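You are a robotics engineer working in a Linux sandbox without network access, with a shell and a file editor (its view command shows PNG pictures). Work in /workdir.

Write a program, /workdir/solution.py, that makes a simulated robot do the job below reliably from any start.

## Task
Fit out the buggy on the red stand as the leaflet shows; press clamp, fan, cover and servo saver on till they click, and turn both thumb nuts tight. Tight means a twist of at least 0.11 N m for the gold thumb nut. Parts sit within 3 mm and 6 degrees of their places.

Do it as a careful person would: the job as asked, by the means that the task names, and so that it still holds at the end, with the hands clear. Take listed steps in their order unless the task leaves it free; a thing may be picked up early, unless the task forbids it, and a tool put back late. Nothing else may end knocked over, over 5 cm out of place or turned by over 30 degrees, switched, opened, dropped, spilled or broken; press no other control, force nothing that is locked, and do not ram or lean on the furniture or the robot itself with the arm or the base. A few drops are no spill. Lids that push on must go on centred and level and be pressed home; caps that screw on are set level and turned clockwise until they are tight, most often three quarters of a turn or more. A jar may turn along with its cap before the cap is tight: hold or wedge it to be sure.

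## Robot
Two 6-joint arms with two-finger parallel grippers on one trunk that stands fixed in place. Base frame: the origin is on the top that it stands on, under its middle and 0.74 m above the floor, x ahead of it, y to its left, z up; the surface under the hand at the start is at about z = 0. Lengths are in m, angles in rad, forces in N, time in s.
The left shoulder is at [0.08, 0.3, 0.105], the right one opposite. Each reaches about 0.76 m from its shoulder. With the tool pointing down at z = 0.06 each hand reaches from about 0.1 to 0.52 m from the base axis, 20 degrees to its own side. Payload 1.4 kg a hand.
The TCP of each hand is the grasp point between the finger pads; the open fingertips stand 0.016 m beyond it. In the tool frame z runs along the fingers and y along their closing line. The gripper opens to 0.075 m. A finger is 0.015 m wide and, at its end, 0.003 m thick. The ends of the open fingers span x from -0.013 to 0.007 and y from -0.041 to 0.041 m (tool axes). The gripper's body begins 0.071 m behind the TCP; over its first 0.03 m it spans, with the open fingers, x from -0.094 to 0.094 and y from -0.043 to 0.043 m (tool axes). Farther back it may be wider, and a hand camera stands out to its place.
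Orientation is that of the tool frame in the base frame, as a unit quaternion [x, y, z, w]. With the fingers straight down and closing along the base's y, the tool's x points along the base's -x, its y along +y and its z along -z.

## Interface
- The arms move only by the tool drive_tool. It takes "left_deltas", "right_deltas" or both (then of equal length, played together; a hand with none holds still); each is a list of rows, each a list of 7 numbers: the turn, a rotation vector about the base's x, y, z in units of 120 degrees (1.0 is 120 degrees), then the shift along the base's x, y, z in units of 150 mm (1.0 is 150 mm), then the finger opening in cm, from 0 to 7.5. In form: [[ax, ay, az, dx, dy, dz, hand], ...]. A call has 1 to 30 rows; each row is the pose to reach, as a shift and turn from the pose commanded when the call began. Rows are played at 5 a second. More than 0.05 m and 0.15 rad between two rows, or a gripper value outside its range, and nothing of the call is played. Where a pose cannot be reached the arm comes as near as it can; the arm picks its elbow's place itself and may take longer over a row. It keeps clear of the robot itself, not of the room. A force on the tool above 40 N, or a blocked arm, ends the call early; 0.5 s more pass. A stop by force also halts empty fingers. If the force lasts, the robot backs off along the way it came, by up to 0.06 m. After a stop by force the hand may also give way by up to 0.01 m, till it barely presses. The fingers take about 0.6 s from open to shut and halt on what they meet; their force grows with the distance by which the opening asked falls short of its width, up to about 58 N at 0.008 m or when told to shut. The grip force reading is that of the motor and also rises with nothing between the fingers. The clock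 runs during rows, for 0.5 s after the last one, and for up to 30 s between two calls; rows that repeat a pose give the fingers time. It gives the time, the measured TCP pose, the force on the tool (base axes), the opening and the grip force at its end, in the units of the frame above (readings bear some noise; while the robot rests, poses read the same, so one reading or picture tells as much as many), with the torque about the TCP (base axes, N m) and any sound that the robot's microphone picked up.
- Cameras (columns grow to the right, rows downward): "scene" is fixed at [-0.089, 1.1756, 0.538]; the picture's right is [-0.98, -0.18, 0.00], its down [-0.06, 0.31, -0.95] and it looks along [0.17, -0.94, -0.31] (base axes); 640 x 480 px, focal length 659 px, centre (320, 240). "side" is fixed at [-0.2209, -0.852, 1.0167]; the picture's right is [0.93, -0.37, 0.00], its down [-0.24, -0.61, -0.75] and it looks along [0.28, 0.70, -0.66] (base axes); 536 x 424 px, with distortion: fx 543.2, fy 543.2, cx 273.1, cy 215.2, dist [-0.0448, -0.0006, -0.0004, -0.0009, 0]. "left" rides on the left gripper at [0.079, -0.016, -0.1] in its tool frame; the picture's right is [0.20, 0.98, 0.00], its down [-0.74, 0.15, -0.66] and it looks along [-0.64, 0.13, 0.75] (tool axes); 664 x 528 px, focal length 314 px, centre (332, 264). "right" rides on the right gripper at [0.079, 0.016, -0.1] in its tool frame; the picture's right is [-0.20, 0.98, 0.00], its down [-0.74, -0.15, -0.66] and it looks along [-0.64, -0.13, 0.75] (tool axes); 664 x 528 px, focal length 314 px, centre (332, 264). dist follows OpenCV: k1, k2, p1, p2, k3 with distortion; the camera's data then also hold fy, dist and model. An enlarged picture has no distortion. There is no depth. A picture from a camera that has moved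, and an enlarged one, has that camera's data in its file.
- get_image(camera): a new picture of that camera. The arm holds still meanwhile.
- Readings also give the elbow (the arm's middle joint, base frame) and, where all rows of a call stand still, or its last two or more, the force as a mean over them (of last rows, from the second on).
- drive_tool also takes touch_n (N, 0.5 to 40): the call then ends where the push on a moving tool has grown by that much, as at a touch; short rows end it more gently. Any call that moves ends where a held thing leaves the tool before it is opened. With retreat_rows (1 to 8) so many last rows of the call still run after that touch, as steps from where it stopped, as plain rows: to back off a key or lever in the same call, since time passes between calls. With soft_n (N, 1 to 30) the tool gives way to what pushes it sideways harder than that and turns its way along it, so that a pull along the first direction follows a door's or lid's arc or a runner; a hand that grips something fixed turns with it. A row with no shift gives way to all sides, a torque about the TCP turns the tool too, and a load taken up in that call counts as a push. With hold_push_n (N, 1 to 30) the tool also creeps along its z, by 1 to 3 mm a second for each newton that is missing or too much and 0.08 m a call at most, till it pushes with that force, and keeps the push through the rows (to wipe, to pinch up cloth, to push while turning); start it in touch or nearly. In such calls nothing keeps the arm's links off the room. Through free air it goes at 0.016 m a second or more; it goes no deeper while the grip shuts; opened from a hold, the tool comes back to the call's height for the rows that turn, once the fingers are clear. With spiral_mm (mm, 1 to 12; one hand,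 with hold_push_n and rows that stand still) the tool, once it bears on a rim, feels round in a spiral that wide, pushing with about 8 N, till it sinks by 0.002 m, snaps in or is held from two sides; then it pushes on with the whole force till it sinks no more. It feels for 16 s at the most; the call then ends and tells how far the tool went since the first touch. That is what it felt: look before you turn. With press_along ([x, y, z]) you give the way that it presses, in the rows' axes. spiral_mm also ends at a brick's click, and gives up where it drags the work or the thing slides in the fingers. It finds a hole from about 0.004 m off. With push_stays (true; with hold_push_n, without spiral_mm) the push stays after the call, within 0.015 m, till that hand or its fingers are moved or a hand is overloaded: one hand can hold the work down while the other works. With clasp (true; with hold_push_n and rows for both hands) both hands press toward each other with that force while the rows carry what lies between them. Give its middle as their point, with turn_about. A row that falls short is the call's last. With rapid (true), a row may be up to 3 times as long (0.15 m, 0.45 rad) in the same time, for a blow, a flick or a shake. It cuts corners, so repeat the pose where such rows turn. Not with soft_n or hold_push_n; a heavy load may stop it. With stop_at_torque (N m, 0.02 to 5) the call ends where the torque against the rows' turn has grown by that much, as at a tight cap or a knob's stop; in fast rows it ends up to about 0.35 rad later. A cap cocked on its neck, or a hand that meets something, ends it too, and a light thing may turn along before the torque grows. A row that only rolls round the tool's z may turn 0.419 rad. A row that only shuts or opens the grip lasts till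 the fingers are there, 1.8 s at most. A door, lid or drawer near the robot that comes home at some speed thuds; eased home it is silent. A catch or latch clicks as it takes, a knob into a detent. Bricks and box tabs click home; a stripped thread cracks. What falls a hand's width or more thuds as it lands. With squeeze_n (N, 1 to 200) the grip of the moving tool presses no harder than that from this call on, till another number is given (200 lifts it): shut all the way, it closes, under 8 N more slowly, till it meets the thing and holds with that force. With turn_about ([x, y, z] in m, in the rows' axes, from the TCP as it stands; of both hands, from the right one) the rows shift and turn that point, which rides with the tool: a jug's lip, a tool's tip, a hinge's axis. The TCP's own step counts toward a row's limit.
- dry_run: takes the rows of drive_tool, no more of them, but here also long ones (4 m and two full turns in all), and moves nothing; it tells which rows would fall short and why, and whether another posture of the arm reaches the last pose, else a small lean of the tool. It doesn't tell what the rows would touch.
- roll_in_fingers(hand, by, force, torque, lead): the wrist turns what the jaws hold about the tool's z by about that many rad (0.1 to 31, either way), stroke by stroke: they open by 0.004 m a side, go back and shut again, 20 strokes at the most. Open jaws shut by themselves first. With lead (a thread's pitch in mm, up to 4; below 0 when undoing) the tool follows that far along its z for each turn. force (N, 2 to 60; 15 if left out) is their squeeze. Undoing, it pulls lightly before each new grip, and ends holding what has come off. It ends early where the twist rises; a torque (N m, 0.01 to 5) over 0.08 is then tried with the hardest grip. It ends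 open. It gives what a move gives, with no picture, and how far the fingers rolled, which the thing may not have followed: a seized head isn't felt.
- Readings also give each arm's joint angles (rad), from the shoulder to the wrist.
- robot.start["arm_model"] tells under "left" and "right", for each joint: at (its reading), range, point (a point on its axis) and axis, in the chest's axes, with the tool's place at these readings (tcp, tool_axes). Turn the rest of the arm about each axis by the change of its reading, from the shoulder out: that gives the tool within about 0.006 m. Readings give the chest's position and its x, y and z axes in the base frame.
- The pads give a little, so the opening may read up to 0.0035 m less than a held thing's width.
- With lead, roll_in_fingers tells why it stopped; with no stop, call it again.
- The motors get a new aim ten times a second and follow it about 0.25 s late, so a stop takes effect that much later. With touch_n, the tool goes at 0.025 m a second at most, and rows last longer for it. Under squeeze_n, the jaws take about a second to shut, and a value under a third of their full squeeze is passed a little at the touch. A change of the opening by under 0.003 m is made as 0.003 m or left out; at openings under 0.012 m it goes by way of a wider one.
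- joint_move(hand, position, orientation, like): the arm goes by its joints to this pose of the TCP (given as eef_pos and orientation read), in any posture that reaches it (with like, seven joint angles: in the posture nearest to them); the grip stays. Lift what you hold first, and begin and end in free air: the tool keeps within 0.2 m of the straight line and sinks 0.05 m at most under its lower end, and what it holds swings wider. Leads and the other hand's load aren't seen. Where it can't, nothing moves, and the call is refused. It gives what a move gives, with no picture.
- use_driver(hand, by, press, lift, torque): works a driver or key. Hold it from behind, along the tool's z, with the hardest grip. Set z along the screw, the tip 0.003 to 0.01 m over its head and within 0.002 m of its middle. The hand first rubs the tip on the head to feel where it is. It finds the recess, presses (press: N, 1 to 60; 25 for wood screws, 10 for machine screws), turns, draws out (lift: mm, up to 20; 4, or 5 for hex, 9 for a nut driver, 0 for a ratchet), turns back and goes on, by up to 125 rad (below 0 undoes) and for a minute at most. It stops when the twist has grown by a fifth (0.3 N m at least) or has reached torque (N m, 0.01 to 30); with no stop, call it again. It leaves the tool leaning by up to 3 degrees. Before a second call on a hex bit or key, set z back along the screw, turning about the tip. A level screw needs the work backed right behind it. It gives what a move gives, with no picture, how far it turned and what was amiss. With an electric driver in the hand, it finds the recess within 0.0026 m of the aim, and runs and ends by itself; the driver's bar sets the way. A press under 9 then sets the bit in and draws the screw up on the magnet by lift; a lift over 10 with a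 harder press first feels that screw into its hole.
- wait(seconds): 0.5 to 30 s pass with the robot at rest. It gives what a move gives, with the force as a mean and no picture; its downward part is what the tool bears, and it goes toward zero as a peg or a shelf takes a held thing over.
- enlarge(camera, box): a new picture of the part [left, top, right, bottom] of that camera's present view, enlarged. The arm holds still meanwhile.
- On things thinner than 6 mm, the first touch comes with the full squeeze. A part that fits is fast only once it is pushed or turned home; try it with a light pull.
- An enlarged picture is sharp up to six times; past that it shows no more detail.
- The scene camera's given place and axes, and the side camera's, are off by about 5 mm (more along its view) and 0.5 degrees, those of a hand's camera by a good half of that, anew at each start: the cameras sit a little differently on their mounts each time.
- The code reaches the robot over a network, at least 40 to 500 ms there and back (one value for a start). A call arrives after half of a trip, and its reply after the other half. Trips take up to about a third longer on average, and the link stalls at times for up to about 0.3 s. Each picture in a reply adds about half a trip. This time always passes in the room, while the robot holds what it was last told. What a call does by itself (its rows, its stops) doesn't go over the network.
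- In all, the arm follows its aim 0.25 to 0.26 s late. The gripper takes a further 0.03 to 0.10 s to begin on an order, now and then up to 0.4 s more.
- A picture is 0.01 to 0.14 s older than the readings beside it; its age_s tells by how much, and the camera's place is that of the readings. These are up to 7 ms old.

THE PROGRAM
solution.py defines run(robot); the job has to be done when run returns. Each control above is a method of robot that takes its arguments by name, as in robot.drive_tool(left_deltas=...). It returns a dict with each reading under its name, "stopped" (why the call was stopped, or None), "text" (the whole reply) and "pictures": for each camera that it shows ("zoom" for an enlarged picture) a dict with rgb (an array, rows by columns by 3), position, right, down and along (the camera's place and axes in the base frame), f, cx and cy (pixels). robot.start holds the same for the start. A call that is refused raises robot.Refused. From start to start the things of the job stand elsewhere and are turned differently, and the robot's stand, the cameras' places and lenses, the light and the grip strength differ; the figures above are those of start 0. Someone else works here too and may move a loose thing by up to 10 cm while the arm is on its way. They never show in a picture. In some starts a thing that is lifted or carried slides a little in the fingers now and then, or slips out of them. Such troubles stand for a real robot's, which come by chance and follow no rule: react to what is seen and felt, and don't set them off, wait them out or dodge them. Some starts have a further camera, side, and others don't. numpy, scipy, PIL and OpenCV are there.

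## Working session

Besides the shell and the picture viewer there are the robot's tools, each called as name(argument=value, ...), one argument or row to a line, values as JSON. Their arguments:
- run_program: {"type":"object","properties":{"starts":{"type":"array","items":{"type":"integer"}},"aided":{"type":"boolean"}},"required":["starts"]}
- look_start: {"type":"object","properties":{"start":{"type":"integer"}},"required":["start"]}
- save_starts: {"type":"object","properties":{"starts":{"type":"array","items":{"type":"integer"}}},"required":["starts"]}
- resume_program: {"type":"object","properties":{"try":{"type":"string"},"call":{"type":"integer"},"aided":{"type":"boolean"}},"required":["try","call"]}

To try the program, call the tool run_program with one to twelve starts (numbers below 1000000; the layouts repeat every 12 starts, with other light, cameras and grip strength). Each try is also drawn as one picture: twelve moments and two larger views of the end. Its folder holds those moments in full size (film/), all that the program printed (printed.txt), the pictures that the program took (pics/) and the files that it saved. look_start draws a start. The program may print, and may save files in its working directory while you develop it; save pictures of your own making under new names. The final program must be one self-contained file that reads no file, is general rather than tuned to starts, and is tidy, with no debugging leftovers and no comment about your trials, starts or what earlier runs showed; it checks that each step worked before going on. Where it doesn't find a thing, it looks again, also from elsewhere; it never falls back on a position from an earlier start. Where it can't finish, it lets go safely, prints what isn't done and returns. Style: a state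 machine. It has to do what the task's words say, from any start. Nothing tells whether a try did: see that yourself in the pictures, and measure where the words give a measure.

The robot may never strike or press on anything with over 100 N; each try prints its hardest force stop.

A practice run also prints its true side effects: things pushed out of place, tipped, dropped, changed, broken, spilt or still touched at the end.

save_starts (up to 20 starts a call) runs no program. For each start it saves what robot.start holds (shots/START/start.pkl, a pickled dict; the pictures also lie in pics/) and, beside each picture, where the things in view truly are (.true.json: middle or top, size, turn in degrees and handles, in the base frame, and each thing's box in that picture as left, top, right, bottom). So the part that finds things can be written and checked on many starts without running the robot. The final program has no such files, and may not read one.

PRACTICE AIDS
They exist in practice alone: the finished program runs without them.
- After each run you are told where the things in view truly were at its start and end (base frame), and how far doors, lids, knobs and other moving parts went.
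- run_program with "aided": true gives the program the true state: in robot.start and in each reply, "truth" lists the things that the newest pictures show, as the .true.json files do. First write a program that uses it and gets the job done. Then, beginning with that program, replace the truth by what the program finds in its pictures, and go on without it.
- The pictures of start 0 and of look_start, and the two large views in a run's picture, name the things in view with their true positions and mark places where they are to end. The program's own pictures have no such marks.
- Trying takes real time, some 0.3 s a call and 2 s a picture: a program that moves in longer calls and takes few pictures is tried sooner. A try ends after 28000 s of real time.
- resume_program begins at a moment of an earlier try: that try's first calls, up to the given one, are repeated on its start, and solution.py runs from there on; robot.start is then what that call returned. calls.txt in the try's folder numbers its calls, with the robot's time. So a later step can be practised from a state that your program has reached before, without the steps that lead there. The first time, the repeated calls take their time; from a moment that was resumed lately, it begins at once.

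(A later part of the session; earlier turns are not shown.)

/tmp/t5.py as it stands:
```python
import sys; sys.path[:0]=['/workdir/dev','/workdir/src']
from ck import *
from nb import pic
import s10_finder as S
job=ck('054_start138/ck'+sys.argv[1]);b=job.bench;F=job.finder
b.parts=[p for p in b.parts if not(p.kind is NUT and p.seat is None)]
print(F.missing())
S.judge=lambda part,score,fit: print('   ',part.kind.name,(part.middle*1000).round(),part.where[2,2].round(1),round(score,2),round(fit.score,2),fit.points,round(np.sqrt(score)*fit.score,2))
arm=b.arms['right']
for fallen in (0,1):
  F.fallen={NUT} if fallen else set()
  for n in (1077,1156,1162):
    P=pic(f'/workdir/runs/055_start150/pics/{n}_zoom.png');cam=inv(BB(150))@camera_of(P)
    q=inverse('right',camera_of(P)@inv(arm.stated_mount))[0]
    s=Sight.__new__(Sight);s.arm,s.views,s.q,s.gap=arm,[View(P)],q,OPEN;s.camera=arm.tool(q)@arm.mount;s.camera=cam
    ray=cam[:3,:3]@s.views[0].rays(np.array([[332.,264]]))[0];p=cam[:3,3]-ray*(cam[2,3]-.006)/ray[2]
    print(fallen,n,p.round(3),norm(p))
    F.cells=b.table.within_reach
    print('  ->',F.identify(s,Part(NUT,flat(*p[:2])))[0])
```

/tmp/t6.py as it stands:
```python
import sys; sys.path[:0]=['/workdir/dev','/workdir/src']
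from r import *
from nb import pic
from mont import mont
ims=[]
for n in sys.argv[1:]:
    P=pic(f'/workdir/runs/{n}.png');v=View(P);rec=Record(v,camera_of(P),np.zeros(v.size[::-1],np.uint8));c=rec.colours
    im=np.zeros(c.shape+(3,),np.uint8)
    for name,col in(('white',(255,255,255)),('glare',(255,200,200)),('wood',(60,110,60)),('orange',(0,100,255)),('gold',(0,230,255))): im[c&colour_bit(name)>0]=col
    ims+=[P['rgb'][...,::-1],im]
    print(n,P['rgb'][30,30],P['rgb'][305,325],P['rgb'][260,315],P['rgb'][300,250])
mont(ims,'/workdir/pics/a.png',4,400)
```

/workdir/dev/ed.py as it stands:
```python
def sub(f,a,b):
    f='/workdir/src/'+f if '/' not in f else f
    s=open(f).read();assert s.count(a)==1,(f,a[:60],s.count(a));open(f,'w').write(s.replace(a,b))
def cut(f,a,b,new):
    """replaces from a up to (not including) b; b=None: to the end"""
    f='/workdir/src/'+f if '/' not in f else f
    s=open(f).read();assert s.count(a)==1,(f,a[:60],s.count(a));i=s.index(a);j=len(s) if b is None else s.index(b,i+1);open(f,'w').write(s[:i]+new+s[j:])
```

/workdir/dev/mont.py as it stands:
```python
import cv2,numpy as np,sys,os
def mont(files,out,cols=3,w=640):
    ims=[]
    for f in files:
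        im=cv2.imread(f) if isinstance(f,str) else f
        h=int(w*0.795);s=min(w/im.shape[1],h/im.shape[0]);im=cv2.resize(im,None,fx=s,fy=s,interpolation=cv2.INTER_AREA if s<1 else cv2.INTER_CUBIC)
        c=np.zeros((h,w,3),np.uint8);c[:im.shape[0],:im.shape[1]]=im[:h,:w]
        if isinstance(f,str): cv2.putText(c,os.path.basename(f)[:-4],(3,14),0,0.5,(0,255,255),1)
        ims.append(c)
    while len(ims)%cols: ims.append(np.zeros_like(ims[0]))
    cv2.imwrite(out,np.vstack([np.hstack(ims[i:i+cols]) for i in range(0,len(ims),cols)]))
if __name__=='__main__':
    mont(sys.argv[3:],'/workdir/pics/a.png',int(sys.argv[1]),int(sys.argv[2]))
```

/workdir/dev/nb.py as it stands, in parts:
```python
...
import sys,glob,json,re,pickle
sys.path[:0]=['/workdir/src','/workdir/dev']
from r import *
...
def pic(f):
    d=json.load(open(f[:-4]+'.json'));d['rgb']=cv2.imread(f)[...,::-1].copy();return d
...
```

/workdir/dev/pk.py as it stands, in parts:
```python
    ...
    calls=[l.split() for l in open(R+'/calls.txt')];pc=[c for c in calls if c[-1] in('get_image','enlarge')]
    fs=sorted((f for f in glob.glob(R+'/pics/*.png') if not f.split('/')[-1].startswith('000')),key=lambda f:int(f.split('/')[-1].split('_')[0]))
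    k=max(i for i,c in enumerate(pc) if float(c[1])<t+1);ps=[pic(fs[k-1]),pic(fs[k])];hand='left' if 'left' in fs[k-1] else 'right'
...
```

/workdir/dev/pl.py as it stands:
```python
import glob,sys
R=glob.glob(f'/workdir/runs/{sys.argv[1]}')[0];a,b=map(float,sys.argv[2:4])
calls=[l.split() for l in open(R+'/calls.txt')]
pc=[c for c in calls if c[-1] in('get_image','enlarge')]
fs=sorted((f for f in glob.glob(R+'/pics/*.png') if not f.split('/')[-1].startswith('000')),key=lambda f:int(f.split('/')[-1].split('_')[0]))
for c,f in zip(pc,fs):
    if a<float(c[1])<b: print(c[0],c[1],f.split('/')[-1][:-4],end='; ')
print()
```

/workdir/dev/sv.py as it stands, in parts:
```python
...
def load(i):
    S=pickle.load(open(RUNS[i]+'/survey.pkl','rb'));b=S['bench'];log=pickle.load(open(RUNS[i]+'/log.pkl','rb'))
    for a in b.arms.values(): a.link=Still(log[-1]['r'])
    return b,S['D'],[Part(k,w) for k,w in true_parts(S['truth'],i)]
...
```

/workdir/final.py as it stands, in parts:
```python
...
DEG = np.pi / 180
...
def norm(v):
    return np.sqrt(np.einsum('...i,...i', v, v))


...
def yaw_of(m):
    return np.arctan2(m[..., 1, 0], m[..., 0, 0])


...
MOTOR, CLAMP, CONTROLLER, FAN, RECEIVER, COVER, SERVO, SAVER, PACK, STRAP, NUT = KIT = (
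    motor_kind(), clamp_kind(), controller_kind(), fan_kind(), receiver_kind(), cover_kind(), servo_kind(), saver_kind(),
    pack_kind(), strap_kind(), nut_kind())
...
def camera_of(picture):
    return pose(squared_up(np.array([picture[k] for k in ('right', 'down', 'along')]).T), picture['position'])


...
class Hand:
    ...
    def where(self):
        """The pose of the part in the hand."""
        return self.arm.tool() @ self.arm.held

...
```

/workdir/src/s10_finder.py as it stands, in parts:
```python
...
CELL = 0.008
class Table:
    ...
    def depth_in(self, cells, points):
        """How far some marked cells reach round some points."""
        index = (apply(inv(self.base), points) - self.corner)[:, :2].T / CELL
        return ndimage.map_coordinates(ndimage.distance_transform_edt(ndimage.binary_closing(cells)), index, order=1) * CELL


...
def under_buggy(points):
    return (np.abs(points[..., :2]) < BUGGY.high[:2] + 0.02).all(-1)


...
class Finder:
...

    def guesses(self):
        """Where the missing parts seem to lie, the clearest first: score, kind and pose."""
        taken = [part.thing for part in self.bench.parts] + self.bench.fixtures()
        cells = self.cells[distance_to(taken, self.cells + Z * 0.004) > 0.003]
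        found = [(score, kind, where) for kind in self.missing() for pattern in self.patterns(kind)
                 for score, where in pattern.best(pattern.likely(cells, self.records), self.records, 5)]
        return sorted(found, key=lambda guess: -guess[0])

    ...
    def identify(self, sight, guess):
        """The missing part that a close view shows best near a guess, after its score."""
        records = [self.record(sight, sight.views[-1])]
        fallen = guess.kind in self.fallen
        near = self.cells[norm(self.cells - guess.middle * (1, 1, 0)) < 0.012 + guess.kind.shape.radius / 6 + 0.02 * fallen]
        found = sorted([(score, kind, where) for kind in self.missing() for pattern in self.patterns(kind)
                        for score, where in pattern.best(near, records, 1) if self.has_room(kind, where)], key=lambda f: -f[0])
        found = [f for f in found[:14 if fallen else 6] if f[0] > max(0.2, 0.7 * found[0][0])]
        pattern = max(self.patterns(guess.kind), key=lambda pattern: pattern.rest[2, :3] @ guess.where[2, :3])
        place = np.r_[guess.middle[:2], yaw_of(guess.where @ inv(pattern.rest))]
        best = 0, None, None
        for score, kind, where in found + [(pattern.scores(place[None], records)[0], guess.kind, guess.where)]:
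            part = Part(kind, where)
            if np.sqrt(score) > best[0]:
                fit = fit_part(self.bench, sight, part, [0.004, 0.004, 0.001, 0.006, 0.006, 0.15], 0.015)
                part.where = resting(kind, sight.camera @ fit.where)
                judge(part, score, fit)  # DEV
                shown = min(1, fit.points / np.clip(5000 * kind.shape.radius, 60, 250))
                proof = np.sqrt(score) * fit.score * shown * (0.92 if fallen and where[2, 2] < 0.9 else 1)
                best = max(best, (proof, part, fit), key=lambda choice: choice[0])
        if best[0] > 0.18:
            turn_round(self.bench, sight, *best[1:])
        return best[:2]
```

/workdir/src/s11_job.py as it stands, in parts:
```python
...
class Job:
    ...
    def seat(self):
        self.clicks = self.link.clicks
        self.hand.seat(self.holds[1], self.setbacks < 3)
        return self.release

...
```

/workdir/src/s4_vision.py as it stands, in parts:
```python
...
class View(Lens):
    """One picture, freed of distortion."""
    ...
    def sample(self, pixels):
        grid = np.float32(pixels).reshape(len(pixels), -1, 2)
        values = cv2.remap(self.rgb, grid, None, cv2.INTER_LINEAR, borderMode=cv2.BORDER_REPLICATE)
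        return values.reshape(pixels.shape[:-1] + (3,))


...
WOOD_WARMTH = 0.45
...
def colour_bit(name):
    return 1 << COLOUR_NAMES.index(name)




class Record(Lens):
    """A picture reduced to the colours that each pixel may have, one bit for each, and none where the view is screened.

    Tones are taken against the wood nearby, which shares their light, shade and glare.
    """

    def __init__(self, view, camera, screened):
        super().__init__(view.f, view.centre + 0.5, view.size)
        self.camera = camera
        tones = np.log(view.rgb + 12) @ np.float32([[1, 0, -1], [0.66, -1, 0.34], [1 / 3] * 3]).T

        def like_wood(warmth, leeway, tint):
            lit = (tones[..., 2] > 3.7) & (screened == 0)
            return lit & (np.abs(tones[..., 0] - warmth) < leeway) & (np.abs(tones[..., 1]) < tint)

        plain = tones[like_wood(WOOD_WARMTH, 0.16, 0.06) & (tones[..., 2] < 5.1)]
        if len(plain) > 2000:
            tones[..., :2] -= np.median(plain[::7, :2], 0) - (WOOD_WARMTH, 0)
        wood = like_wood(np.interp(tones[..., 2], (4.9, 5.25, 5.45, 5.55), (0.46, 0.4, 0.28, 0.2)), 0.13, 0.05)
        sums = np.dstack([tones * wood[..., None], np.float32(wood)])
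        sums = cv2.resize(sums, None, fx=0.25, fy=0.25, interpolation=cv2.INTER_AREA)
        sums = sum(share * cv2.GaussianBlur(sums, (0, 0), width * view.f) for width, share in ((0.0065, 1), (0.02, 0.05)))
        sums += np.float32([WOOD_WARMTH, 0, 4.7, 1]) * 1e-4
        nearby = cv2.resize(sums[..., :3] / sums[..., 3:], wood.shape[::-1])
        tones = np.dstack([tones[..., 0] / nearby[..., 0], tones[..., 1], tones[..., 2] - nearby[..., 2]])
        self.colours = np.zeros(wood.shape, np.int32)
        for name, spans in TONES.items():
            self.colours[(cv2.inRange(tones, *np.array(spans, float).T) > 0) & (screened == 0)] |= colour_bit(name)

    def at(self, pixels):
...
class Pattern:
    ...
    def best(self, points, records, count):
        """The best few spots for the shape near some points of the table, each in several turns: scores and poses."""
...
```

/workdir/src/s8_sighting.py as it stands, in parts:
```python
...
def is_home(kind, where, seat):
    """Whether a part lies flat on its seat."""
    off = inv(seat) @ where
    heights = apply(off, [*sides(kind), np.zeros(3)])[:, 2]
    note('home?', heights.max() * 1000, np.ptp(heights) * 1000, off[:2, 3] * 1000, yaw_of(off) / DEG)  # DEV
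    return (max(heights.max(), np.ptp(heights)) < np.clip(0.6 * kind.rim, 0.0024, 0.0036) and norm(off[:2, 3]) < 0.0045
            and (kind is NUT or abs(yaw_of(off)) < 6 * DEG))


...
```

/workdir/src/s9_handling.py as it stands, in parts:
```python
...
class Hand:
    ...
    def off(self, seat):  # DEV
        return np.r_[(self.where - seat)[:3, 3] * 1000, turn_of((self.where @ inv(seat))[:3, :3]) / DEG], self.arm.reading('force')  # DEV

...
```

View /workdir/pics/a.png

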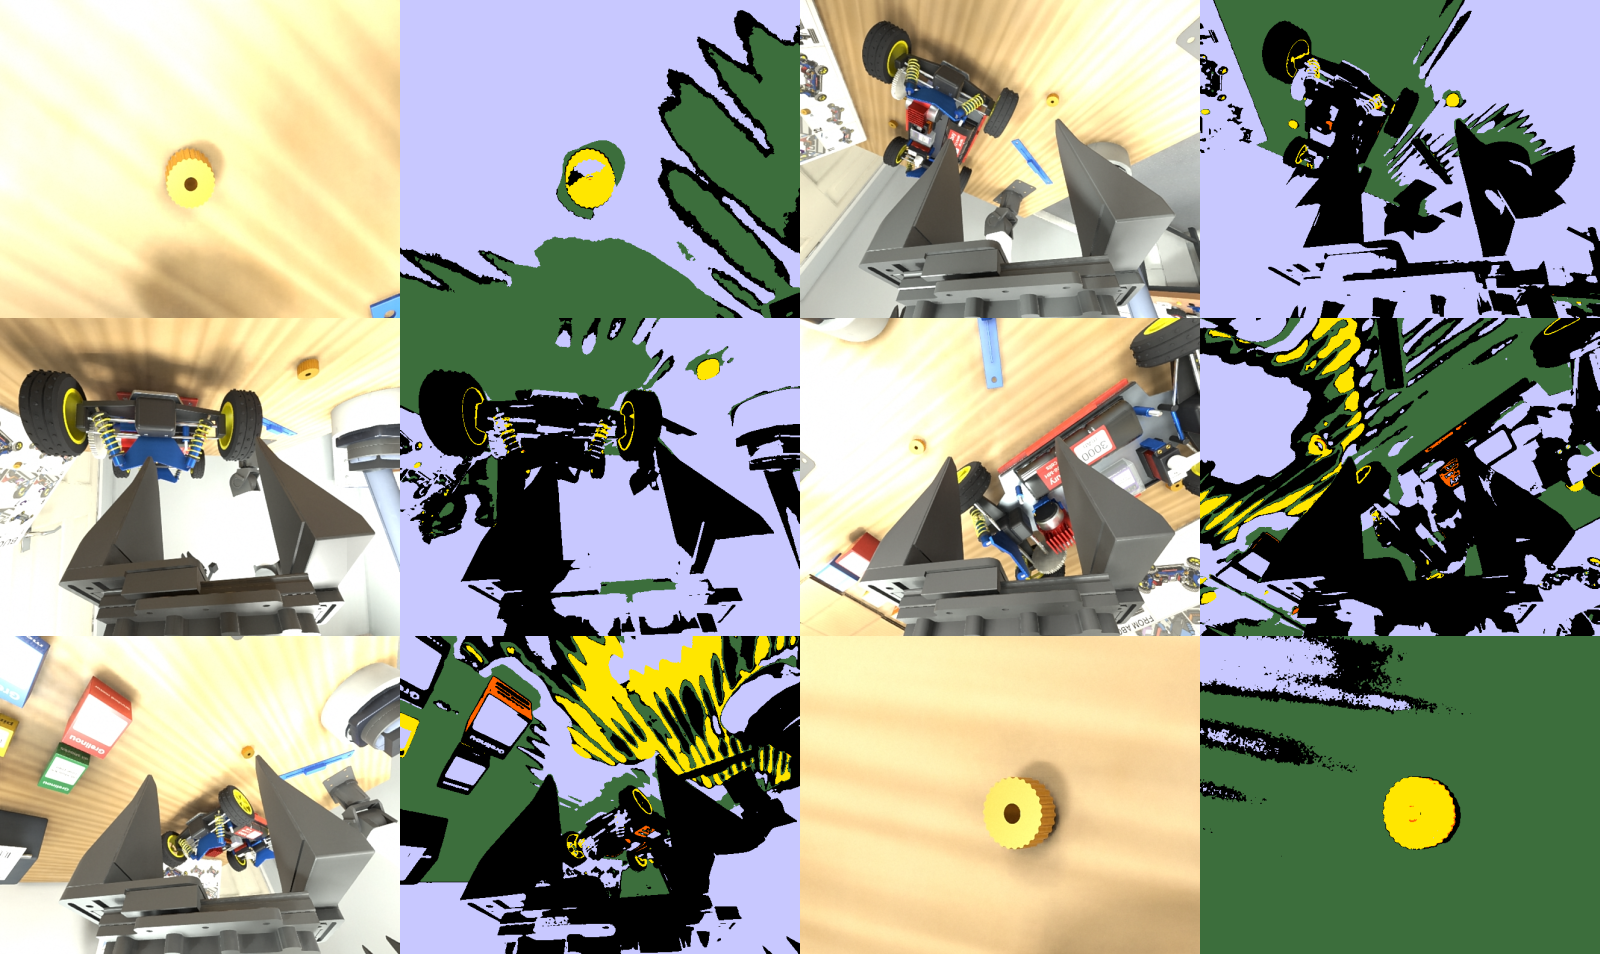

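```bash
cd /workdir; cat > /tmp/e.py <<'E'
import sys; sys.path.insert(0,'/workdir/dev')
from ed import *
sub('s4_vision.py','''    Tones are taken against the wood nearby, which shares their light, shade and glare.
''','''    Tones are taken against the wood nearby, which shares their light, shade and glare. Where the light is so strong
    that red is cut off, green and blue alone have to tell wood from gold.
''')
sub('s4_vision.py','''        wood = like_wood(np.interp(''','''        red, green, blue = np.moveaxis(view.rgb, -1, 0)
        yellow = (tones[..., 0] - tones[..., 1] / 0.66) / WOOD_WARMTH
        bleached = (red > 248) & (yellow < 1.2) & ((yellow > 0.65) | (green > 248) & (blue < 228)) & (tones[..., 1] < 0.04)
        wood = like_wood(np.interp(''')
sub('s4_vision.py','''            self.colours[(cv2.inRange(tones, *np.array(spans, float).T) > 0) & (screened == 0)] |= colour_bit(name)
''','''            self.colours[cv2.inRange(tones, *np.array(spans, float).T) > 0] |= colour_bit(name)
        self.colours[bleached] = self.colours[bleached] & ~colour_bit('gold') | colour_bit('wood')
        self.colours[screened > 0] = 0
''')
E
python /tmp/e.py; R=055_start150/pics; python /tmp/t6.py $R/768_zoom $R/770_right $R/772_right $R/774_right $R/783_right $R/1190_zoom
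```

```text
055_start150/pics/768_zoom [254 254 244] [146  93  29] [238 167  56] [255 255 192]
055_start150/pics/770_right [255 255 251] [252 213 145] [252 216 148] [86 79 67]
055_start150/pics/772_right [157 128  86] [255 255 250] [248 252 241] [89 87 79]
055_start150/pics/774_right [255 255 221] [114  97  73] [56 48 37] [64 58 51]
055_start150/pics/783_right [254 254 254] [68 63 53] [254 243 172] [100  96  88]
055_start150/pics/1190_zoom [255 250 189] [254 240 113] [255 231 118] [254 235 174]
```

View /workdir/pics/a.png

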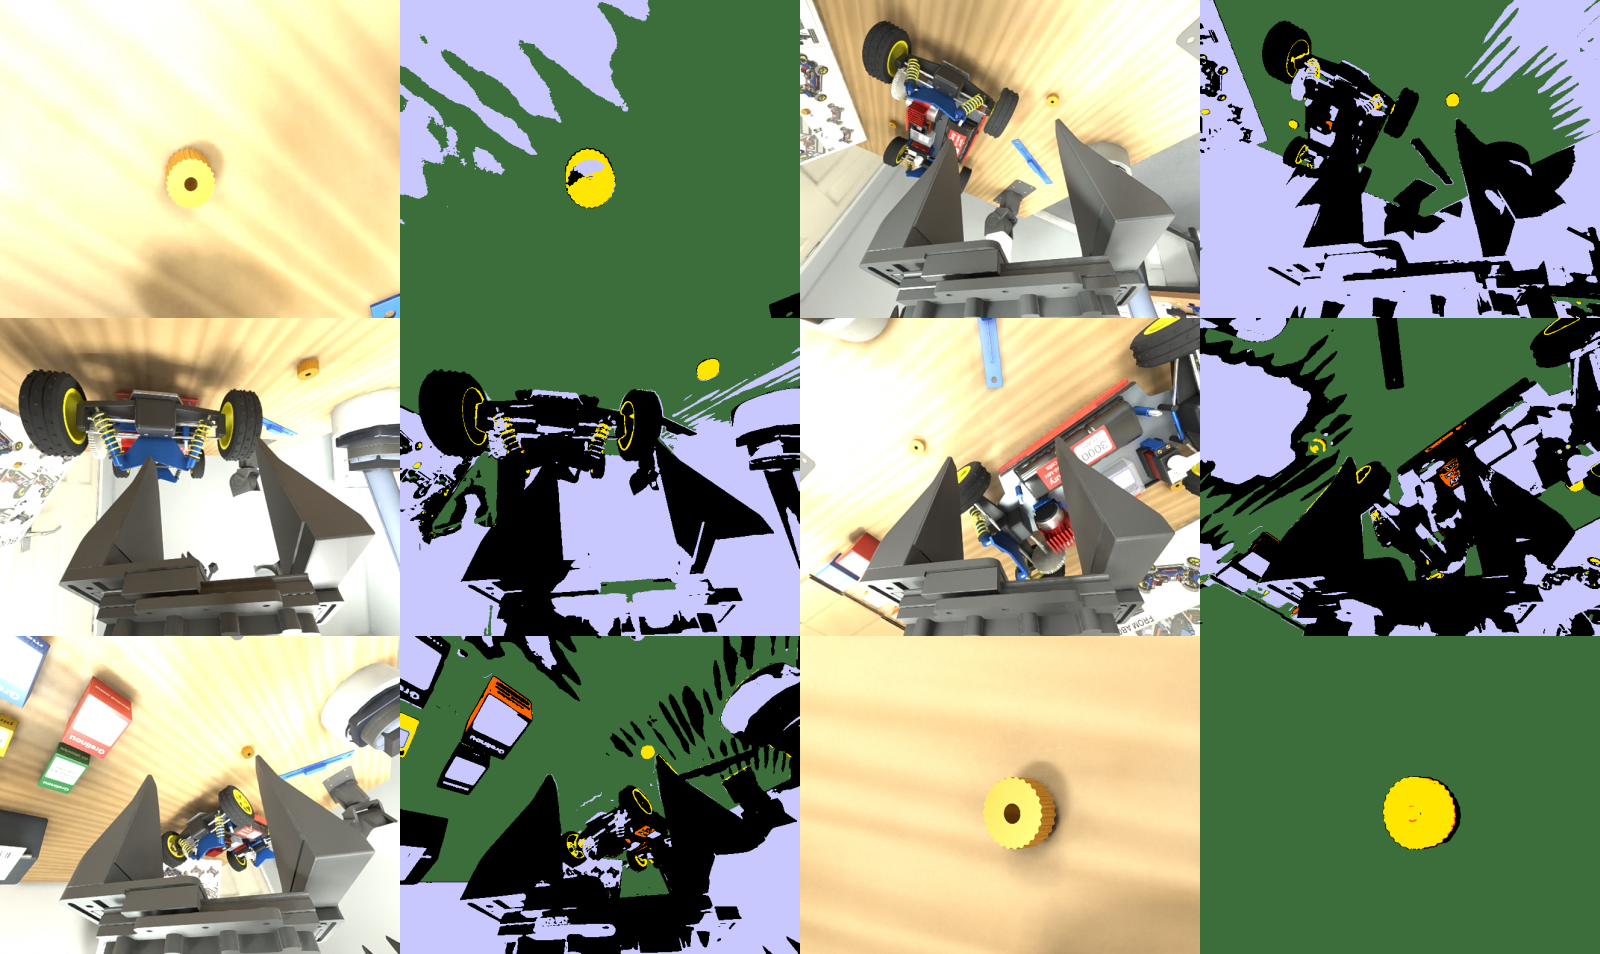

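```bash
cd /workdir; sed -i 's/bleached = (red > 248)/bleached = (red > 235)/' src/s4_vision.py; cat > /tmp/t7.py <<'E'
import sys,random; sys.path[:0]=['/workdir/dev','/workdir/src']
from r import *
from nb import pic
from mont import mont
import importlib.util
sp=importlib.util.spec_from_file_location('old','/workdir/bak/src_055/s4_vision.py');old=importlib.util.module_from_spec(sp);sp.loader.exec_module(old)
random.seed(int(sys.argv[1]));out=[]
for R in sorted(glob.glob('/workdir/runs/05[145]_*')):
    fs=[f for f in glob.glob(R+'/pics/*.png') if ('left' in f or 'right' in f) and int(f.split('/')[-1].split('_')[0])<170];best=(0,None)
    for f in random.sample(fs,min(10,len(fs))):
        P=pic(f);v=View(P);z=np.zeros(v.size[::-1],np.uint8);a,b=[(M(v,camera_of(P),z).colours&colour_bit('wood'))>0 for M in(old.Record,Record)]
        n=(b&~a).mean()
        if n>best[0]:
            im=P['rgb'][...,::-1].copy();im[b&~a]=(im[b&~a]*.5+(120,0,120)).astype(np.uint8);im[a]=(im[a]*.6+(0,70,0)).astype(np.uint8);cv2.putText(im,R[-3:]+' '+f.split('/')[-1],(5,25),0,.9,(0,0,255),2);best=(n,im)
    if best[1] is not None: out.append(best)
out.sort(key=lambda x:-x[0]);print([round(o[0],2) for o in out]);mont([o[1] for o in out[:20]],'/workdir/pics/a.png',5,320)
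E
python /tmp/t7.py 1
```

```text
[np.float64(0.15), np.float64(0.11), np.float64(0.08), np.float64(0.07), np.float64(0.07), np.float64(0.06), np.float64(0.06), np.float64(0.05), np.float64(0.04), np.float64(0.03), np.float64(0.03), np.float64(0.02), np.float64(0.02), np.float64(0.02), np.float64(0.02), np.float64(0.01), np.float64(0.01), np.float64(0.01), np.float64(0.01), np.float64(0.01), np.float64(0.01), np.float64(0.0), np.float64(0.0), np.float64(0.0), np.float64(0.0), np.float64(0.0), np.float64(0.0), np.float64(0.0), np.float64(0.0), np.float64(0.0), np.float64(0.0), np.float64(0.0), np.float64(0.0), np.float64(0.0)]
```

View /workdir/pics/a.png

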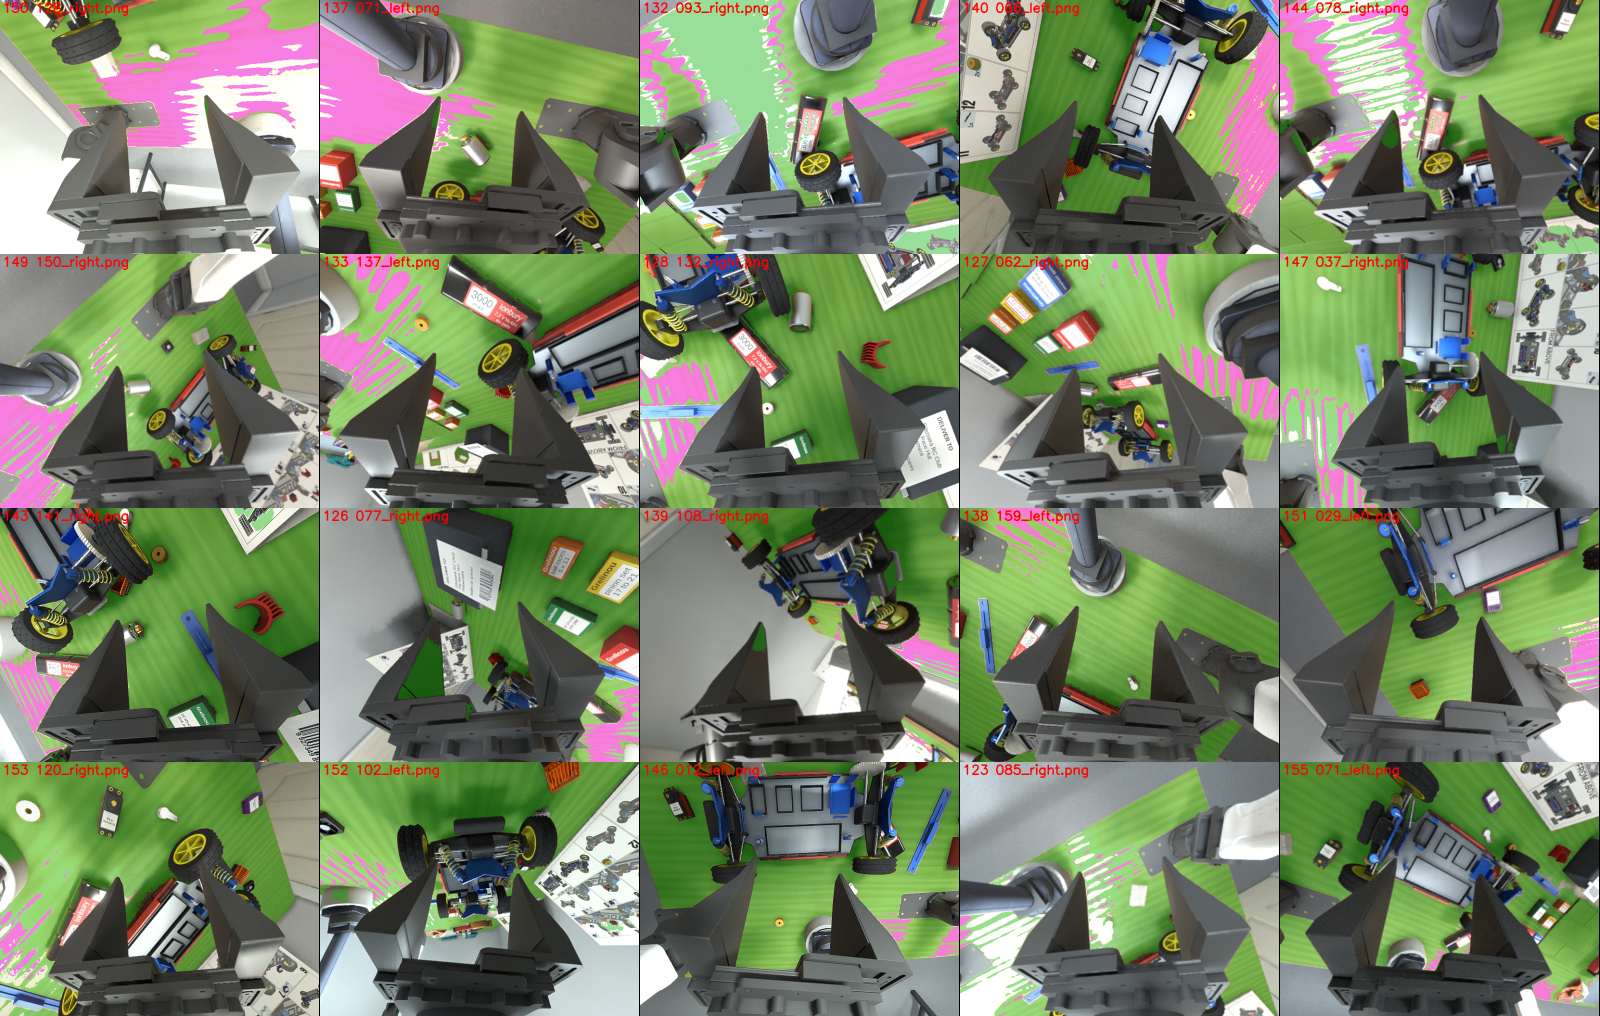

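```bash
cd /workdir; cat > /tmp/e.py <<'E'
import sys; sys.path.insert(0,'/workdir/dev')
from ed import *
sub('s10_finder.py','''        """The missing part that a close view shows best near a guess, after its score."""
''','''        """The missing part that a close view shows best near a guess, after its score.

        A part can hardly have tumbled to a spot that has never been seen bare; something else has always stood there.
        """
''')
sub('s10_finder.py','''                proof = np.sqrt(score) * fit.score * shown * (0.92 if fallen and where[2, 2] < 0.9 else 1)
''','''                proof = np.sqrt(score) * fit.score * shown
                if kind in self.fallen and where[2, 2] < 0.9:
                    proof *= 0.92 if under_buggy(part.middle) or self.was_bare(part.middle) else 0.6
''')
sub('s10_finder.py','''    def guesses(self):
''','''    def was_bare(self, point):
        return self.bench.table.depth_in(self.bench.table.bare, point[None])[0] > CELL / 2

    def guesses(self):
''')
sub('s8_sighting.py','''    """Whether a part lies flat on its seat."""
''','''    """Whether a part lies flat on its seat. The pack has round sides, and so it may lie flat and yet too far aside."""
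''')
sub('s8_sighting.py','''    return (max(heights.max(), np.ptp(heights)) < np.clip(0.6 * kind.rim, 0.0024, 0.0036) and norm(off[:2, 3]) < 0.0045
            and (kind is NUT or abs(yaw_of(off)) < 6 * DEG))
''','''    return (max(heights.max(), np.ptp(heights)) < np.clip(0.6 * kind.rim, 0.0024, 0.0036) and norm(off[:2, 3]) < 0.0045
            and (kind is NUT or abs(yaw_of(off)) < 6 * DEG) and (kind is not PACK or abs(off[0, 3]) < 0.0026))
''')
E
python /tmp/e.py; python /tmp/t5.py 809 | grep -e "->"; python dev/nb.py /tmp/nb1.pkl; python - <<'E'
import pickle,numpy as np
A,B=[pickle.load(open(f'/tmp/nb{i}.pkl','rb')) for i in(0,1)]
for a,b in zip(A,B):
    if abs(a[2]-b[2])>.05: print(a[0][14:],a[1],np.round(a[2:4],2),np.round(b[2:4],2))
E
```

```text
  -> 0.1951581400396067
  -> 0.20351913177681574
  -> 0.18267559825879312
  -> 0.3584401084495996
  -> 0.2941846415426825
  -> 0.18267559825879312
345 44
055_start150/pics/1046_zoom.png box [0.39 0.3 ] [0.49 0.29]
055_start150/pics/1049_zoom.png box [0.37 0.25] [0.43 0.27]
055_start150/pics/1052_zoom.png box [0.21 0.06] [0.34 0.33]
055_start150/pics/1077_zoom.png box [0.41 0.39] [0.46 0.39]
055_start150/pics/1130_zoom.png box [0.45 0.24] [0.51 0.25]
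055_start150/pics/1136_zoom.png box [0.37 0.29] [0.32 0.29]
055_start150/pics/1167_zoom.png box [0.24 0.28] [0.19 0.27]
055_start150/pics/1171_zoom.png box [0.36 0.34] [0.31 0.33]
055_start150/pics/931_zoom.png box [0.48 0.28] [0.56 0.29]
055_start150/pics/958_zoom.png box [0.5 0.3] [0.56 0.31]
055_start150/pics/978_zoom.png box [0.46 0.24] [0.56 0.23]
055_start153/pics/801_zoom.png gold [0.34 0.17] [0.62 0.22]
```

```bash
cd /workdir; for s in 148 151 152 153 154 157; do grep setback runs/055_start$s/printed.txt | cut -c1-90 | sed "s/^/$s /"; done; python dev/pl.py 055_start148 1150 1175;  python dev/pl.py 055_start151 690 725; python dev/pl.py 055_start152 605 625; python dev/pl.py 055_start153 965 990; python dev/pl.py 055_start153 1730 1765;python dev/pl.py 055_start154 335 350
```

```text
148   922 s: setback, as the left arm stopped: stopped in row 8 (left hand): the held thing le
148  1164 s: setback, as the servo saver is not where it was
148  1594 s: setback, as the right arm stopped: stopped in row 19 (right hand): the held thing
151   714 s: setback, as the strap is not where it was
151  1238 s: setback, as the left arm stopped: stopped in row 9 (left hand): the held thing le
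152   617 s: setback, as the strap is not where it was
152   907 s: setback, as the cover does not sit well in the fingers
153   979 s: setback, as the strap is not where it was
153  1131 s: setback, as the left arm stopped: a pose was out of reach
153  1757 s: setback, as the thumb nut is not where it was
154   342 s: setback, as the motor is not where it was
157   325 s: setback, as the left arm stopped: stopped in row 1 (left hand): the held thing le
157  1374 s: setback, as the left arm stopped: stopped in row 7 (left hand): the held thing le
539 1156.0 591_left; 540 1156.5 592_zoom; 542 1164.4 594_zoom; 545 1169.1 597_left; 546 1169.6 598_zoom; 548 1173.5 600_left; 549 1174.2 601_zoom; 
352 696.4 396_left; 353 696.6 397_zoom; 357 714.0 402_zoom; 360 723.3 405_left; 361 723.5 406_zoom; 
264 607.3 303_left; 265 607.7 304_zoom; 267 617.2 306_zoom; 
424 965.5 472_left; 425 966.3 473_zoom; 428 979.5 477_zoom; 
719 1730.8 778_right; 720 1731.5 779_zoom; 724 1758.1 783_zoom; 727 1764.2 786_left; 
128 342.1 158_zoom; 131 348.4 161_right; 132 348.6 162_zoom; 
```

```bash
cd /workdir && ls && ls bak | tail -8 && diff -rq src bak/src_055
```

```text
bak
dev
final.py
pics
runs
shots
solution.py
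src
start0
src_055
src_before_tumble
src_ctx11_start
src_ctx6
src_ctx7a
src_ctx8a
src_ctx9a
src_run040
Files src/s10_finder.py and bak/src_055/s10_finder.py differ
Files src/s4_vision.py and bak/src_055/s4_vision.py differ
Files src/s8_sighting.py and bak/src_055/s8_sighting.py differ
```

```bash
cd /workdir && diff -ru bak/src_055 src; wc -l src/* solution.py; ls runs 2>/dev/null | tail; ls -dt */ | head -20
```

```text
diff -ru bak/src_055/s10_finder.py src/s10_finder.py
--- bak/src_055/s10_finder.py	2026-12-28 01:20:48.916060673 +0000
+++ src/s10_finder.py	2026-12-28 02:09:24.350201794 +0000
@@ -244,6 +244,9 @@
         return (distance_to(things, apply(where, skin(kind)[::3])).min() > -0.004
                 and all(norm((part.middle - middle) * (1, 1, 0.5)) > 0.014 for part in self.bench.parts))
 
+    def was_bare(self, point):
+        return self.bench.table.depth_in(self.bench.table.bare, point[None])[0] > CELL / 2
+
     def guesses(self):
         """Where the missing parts seem to lie, the clearest first: score, kind and pose."""
         taken = [part.thing for part in self.bench.parts] + self.bench.fixtures()
@@ -279,7 +282,10 @@
                 self.bench.table.account_for(*part.thing, 0.012 + 0.5 * part.kind.shape.high[2])
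 
     def identify(self, sight, guess):
-        """The missing part that a close view shows best near a guess, after its score."""
+        """The missing part that a close view shows best near a guess, after its score.
+
+        A part can hardly have tumbled to a spot that has never been seen bare; something else has always stood there.
+        """
         records = [self.record(sight, sight.views[-1])]
         fallen = guess.kind in self.fallen
         near = self.cells[norm(self.cells - guess.middle * (1, 1, 0)) < 0.012 + guess.kind.shape.radius / 6 + 0.02 * fallen]
@@ -296,7 +302,9 @@
                 part.where = resting(kind, sight.camera @ fit.where)
                 judge(part, score, fit)  # DEV
                 shown = min(1, fit.points / np.clip(5000 * kind.shape.radius, 60, 250))
-                proof = np.sqrt(score) * fit.score * shown * (0.92 if fallen and where[2, 2] < 0.9 else 1)
+                proof = np.sqrt(score) * fit.score * shown
+                if kind in self.fallen and where[2, 2] < 0.9:
+                    proof *= 0.92 if under_buggy(part.middle) or self.was_bare(part.middle) else 0.6
                 best = max(best, (proof, part, fit), key=lambda choice: choice[0])
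         if best[0] > 0.18:
             turn_round(self.bench, sight, *best[1:])
diff -ru bak/src_055/s4_vision.py src/s4_vision.py
--- bak/src_055/s4_vision.py	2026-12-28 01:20:48.915367835 +0000
+++ src/s4_vision.py	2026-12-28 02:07:58.019593380 +0000
@@ -90,7 +90,8 @@
 class Record(Lens):
     """A picture reduced to the colours that each pixel may have, one bit for each, and none where the view is screened.
 
-    Tones are taken against the wood nearby, which shares their light, shade and glare.
+    Tones are taken against the wood nearby, which shares their light, shade and glare. Where the light is so strong
+    that red is cut off, green and blue alone have to tell wood from gold.
     """
 
     def __init__(self, view, camera, screened):
@@ -105,6 +106,9 @@
         plain = tones[like_wood(WOOD_WARMTH, 0.16, 0.06) & (tones[..., 2] < 5.1)]
         if len(plain) > 2000:
             tones[..., :2] -= np.median(plain[::7, :2], 0) - (WOOD_WARMTH, 0)
+        red, green, blue = np.moveaxis(view.rgb, -1, 0)
+        yellow = (tones[..., 0] - tones[..., 1] / 0.66) / WOOD_WARMTH
+        bleached = (red > 235) & (yellow < 1.2) & ((yellow > 0.65) | (green > 248) & (blue < 228)) & (tones[..., 1] < 0.04)
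         wood = like_wood(np.interp(tones[..., 2], (4.9, 5.25, 5.45, 5.55), (0.46, 0.4, 0.28, 0.2)), 0.13, 0.05)
         sums = np.dstack([tones * wood[..., None], np.float32(wood)])
         sums = cv2.resize(sums, None, fx=0.25, fy=0.25, interpolation=cv2.INTER_AREA)
@@ -114,7 +118,9 @@
         tones = np.dstack([tones[..., 0] / nearby[..., 0], tones[..., 1], tones[..., 2] - nearby[..., 2]])
         self.colours = np.zeros(wood.shape, np.int32)
         for name, spans in TONES.items():
-            self.colours[(cv2.inRange(tones, *np.array(spans, float).T) > 0) & (screened == 0)] |= colour_bit(name)
+            self.colours[cv2.inRange(tones, *np.array(spans, float).T) > 0] |= colour_bit(name)
+        self.colours[bleached] = self.colours[bleached] & ~colour_bit('gold') | colour_bit('wood')
+        self.colours[screened > 0] = 0
 
     def at(self, pixels):
         return self.pick(self.colours, pixels)
diff -ru bak/src_055/s8_sighting.py src/s8_sighting.py
--- bak/src_055/s8_sighting.py	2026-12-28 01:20:48.915855234 +0000
+++ src/s8_sighting.py	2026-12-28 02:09:24.351038575 +0000
@@ -215,12 +215,12 @@
 
 
 def is_home(kind, where, seat):
-    """Whether a part lies flat on its seat."""
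+    """Whether a part lies flat on its seat. The pack has round sides, and so it may lie flat and yet too far aside."""
     off = inv(seat) @ where
     heights = apply(off, [*sides(kind), np.zeros(3)])[:, 2]
     note('home?', heights.max() * 1000, np.ptp(heights) * 1000, off[:2, 3] * 1000, yaw_of(off) / DEG)  # DEV
     return (max(heights.max(), np.ptp(heights)) < np.clip(0.6 * kind.rim, 0.0024, 0.0036) and norm(off[:2, 3]) < 0.0045
-            and (kind is NUT or abs(yaw_of(off)) < 6 * DEG))
+            and (kind is NUT or abs(yaw_of(off)) < 6 * DEG) and (kind is not PACK or abs(off[0, 3]) < 0.0026))
 
 
 def fit_load(bench, sight):
      0 src/__pycache__
     17 src/devlog.py
     31 src/devtruth.py
      7 src/head.txt
    311 src/s10_finder.py
    309 src/s11_job.py
    184 src/s1_geometry.py
    199 src/s2_shapes.py
    237 src/s3_models.py
    367 src/s4_vision.py
    204 src/s5_planning.py
    292 src/s6_arm.py
    599 src/s7_grasps.py
    244 src/s8_sighting.py
    403 src/s9_handling.py
   3283 solution.py
   6687 total
055_start149
055_start150
055_start151
055_start152
055_start153
055_start154
055_start155
055_start156
055_start157
055_start158
src/
dev/
runs/
bak/
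shots/
pics/
start0/wc: src/__pycache__: Is a directory
```

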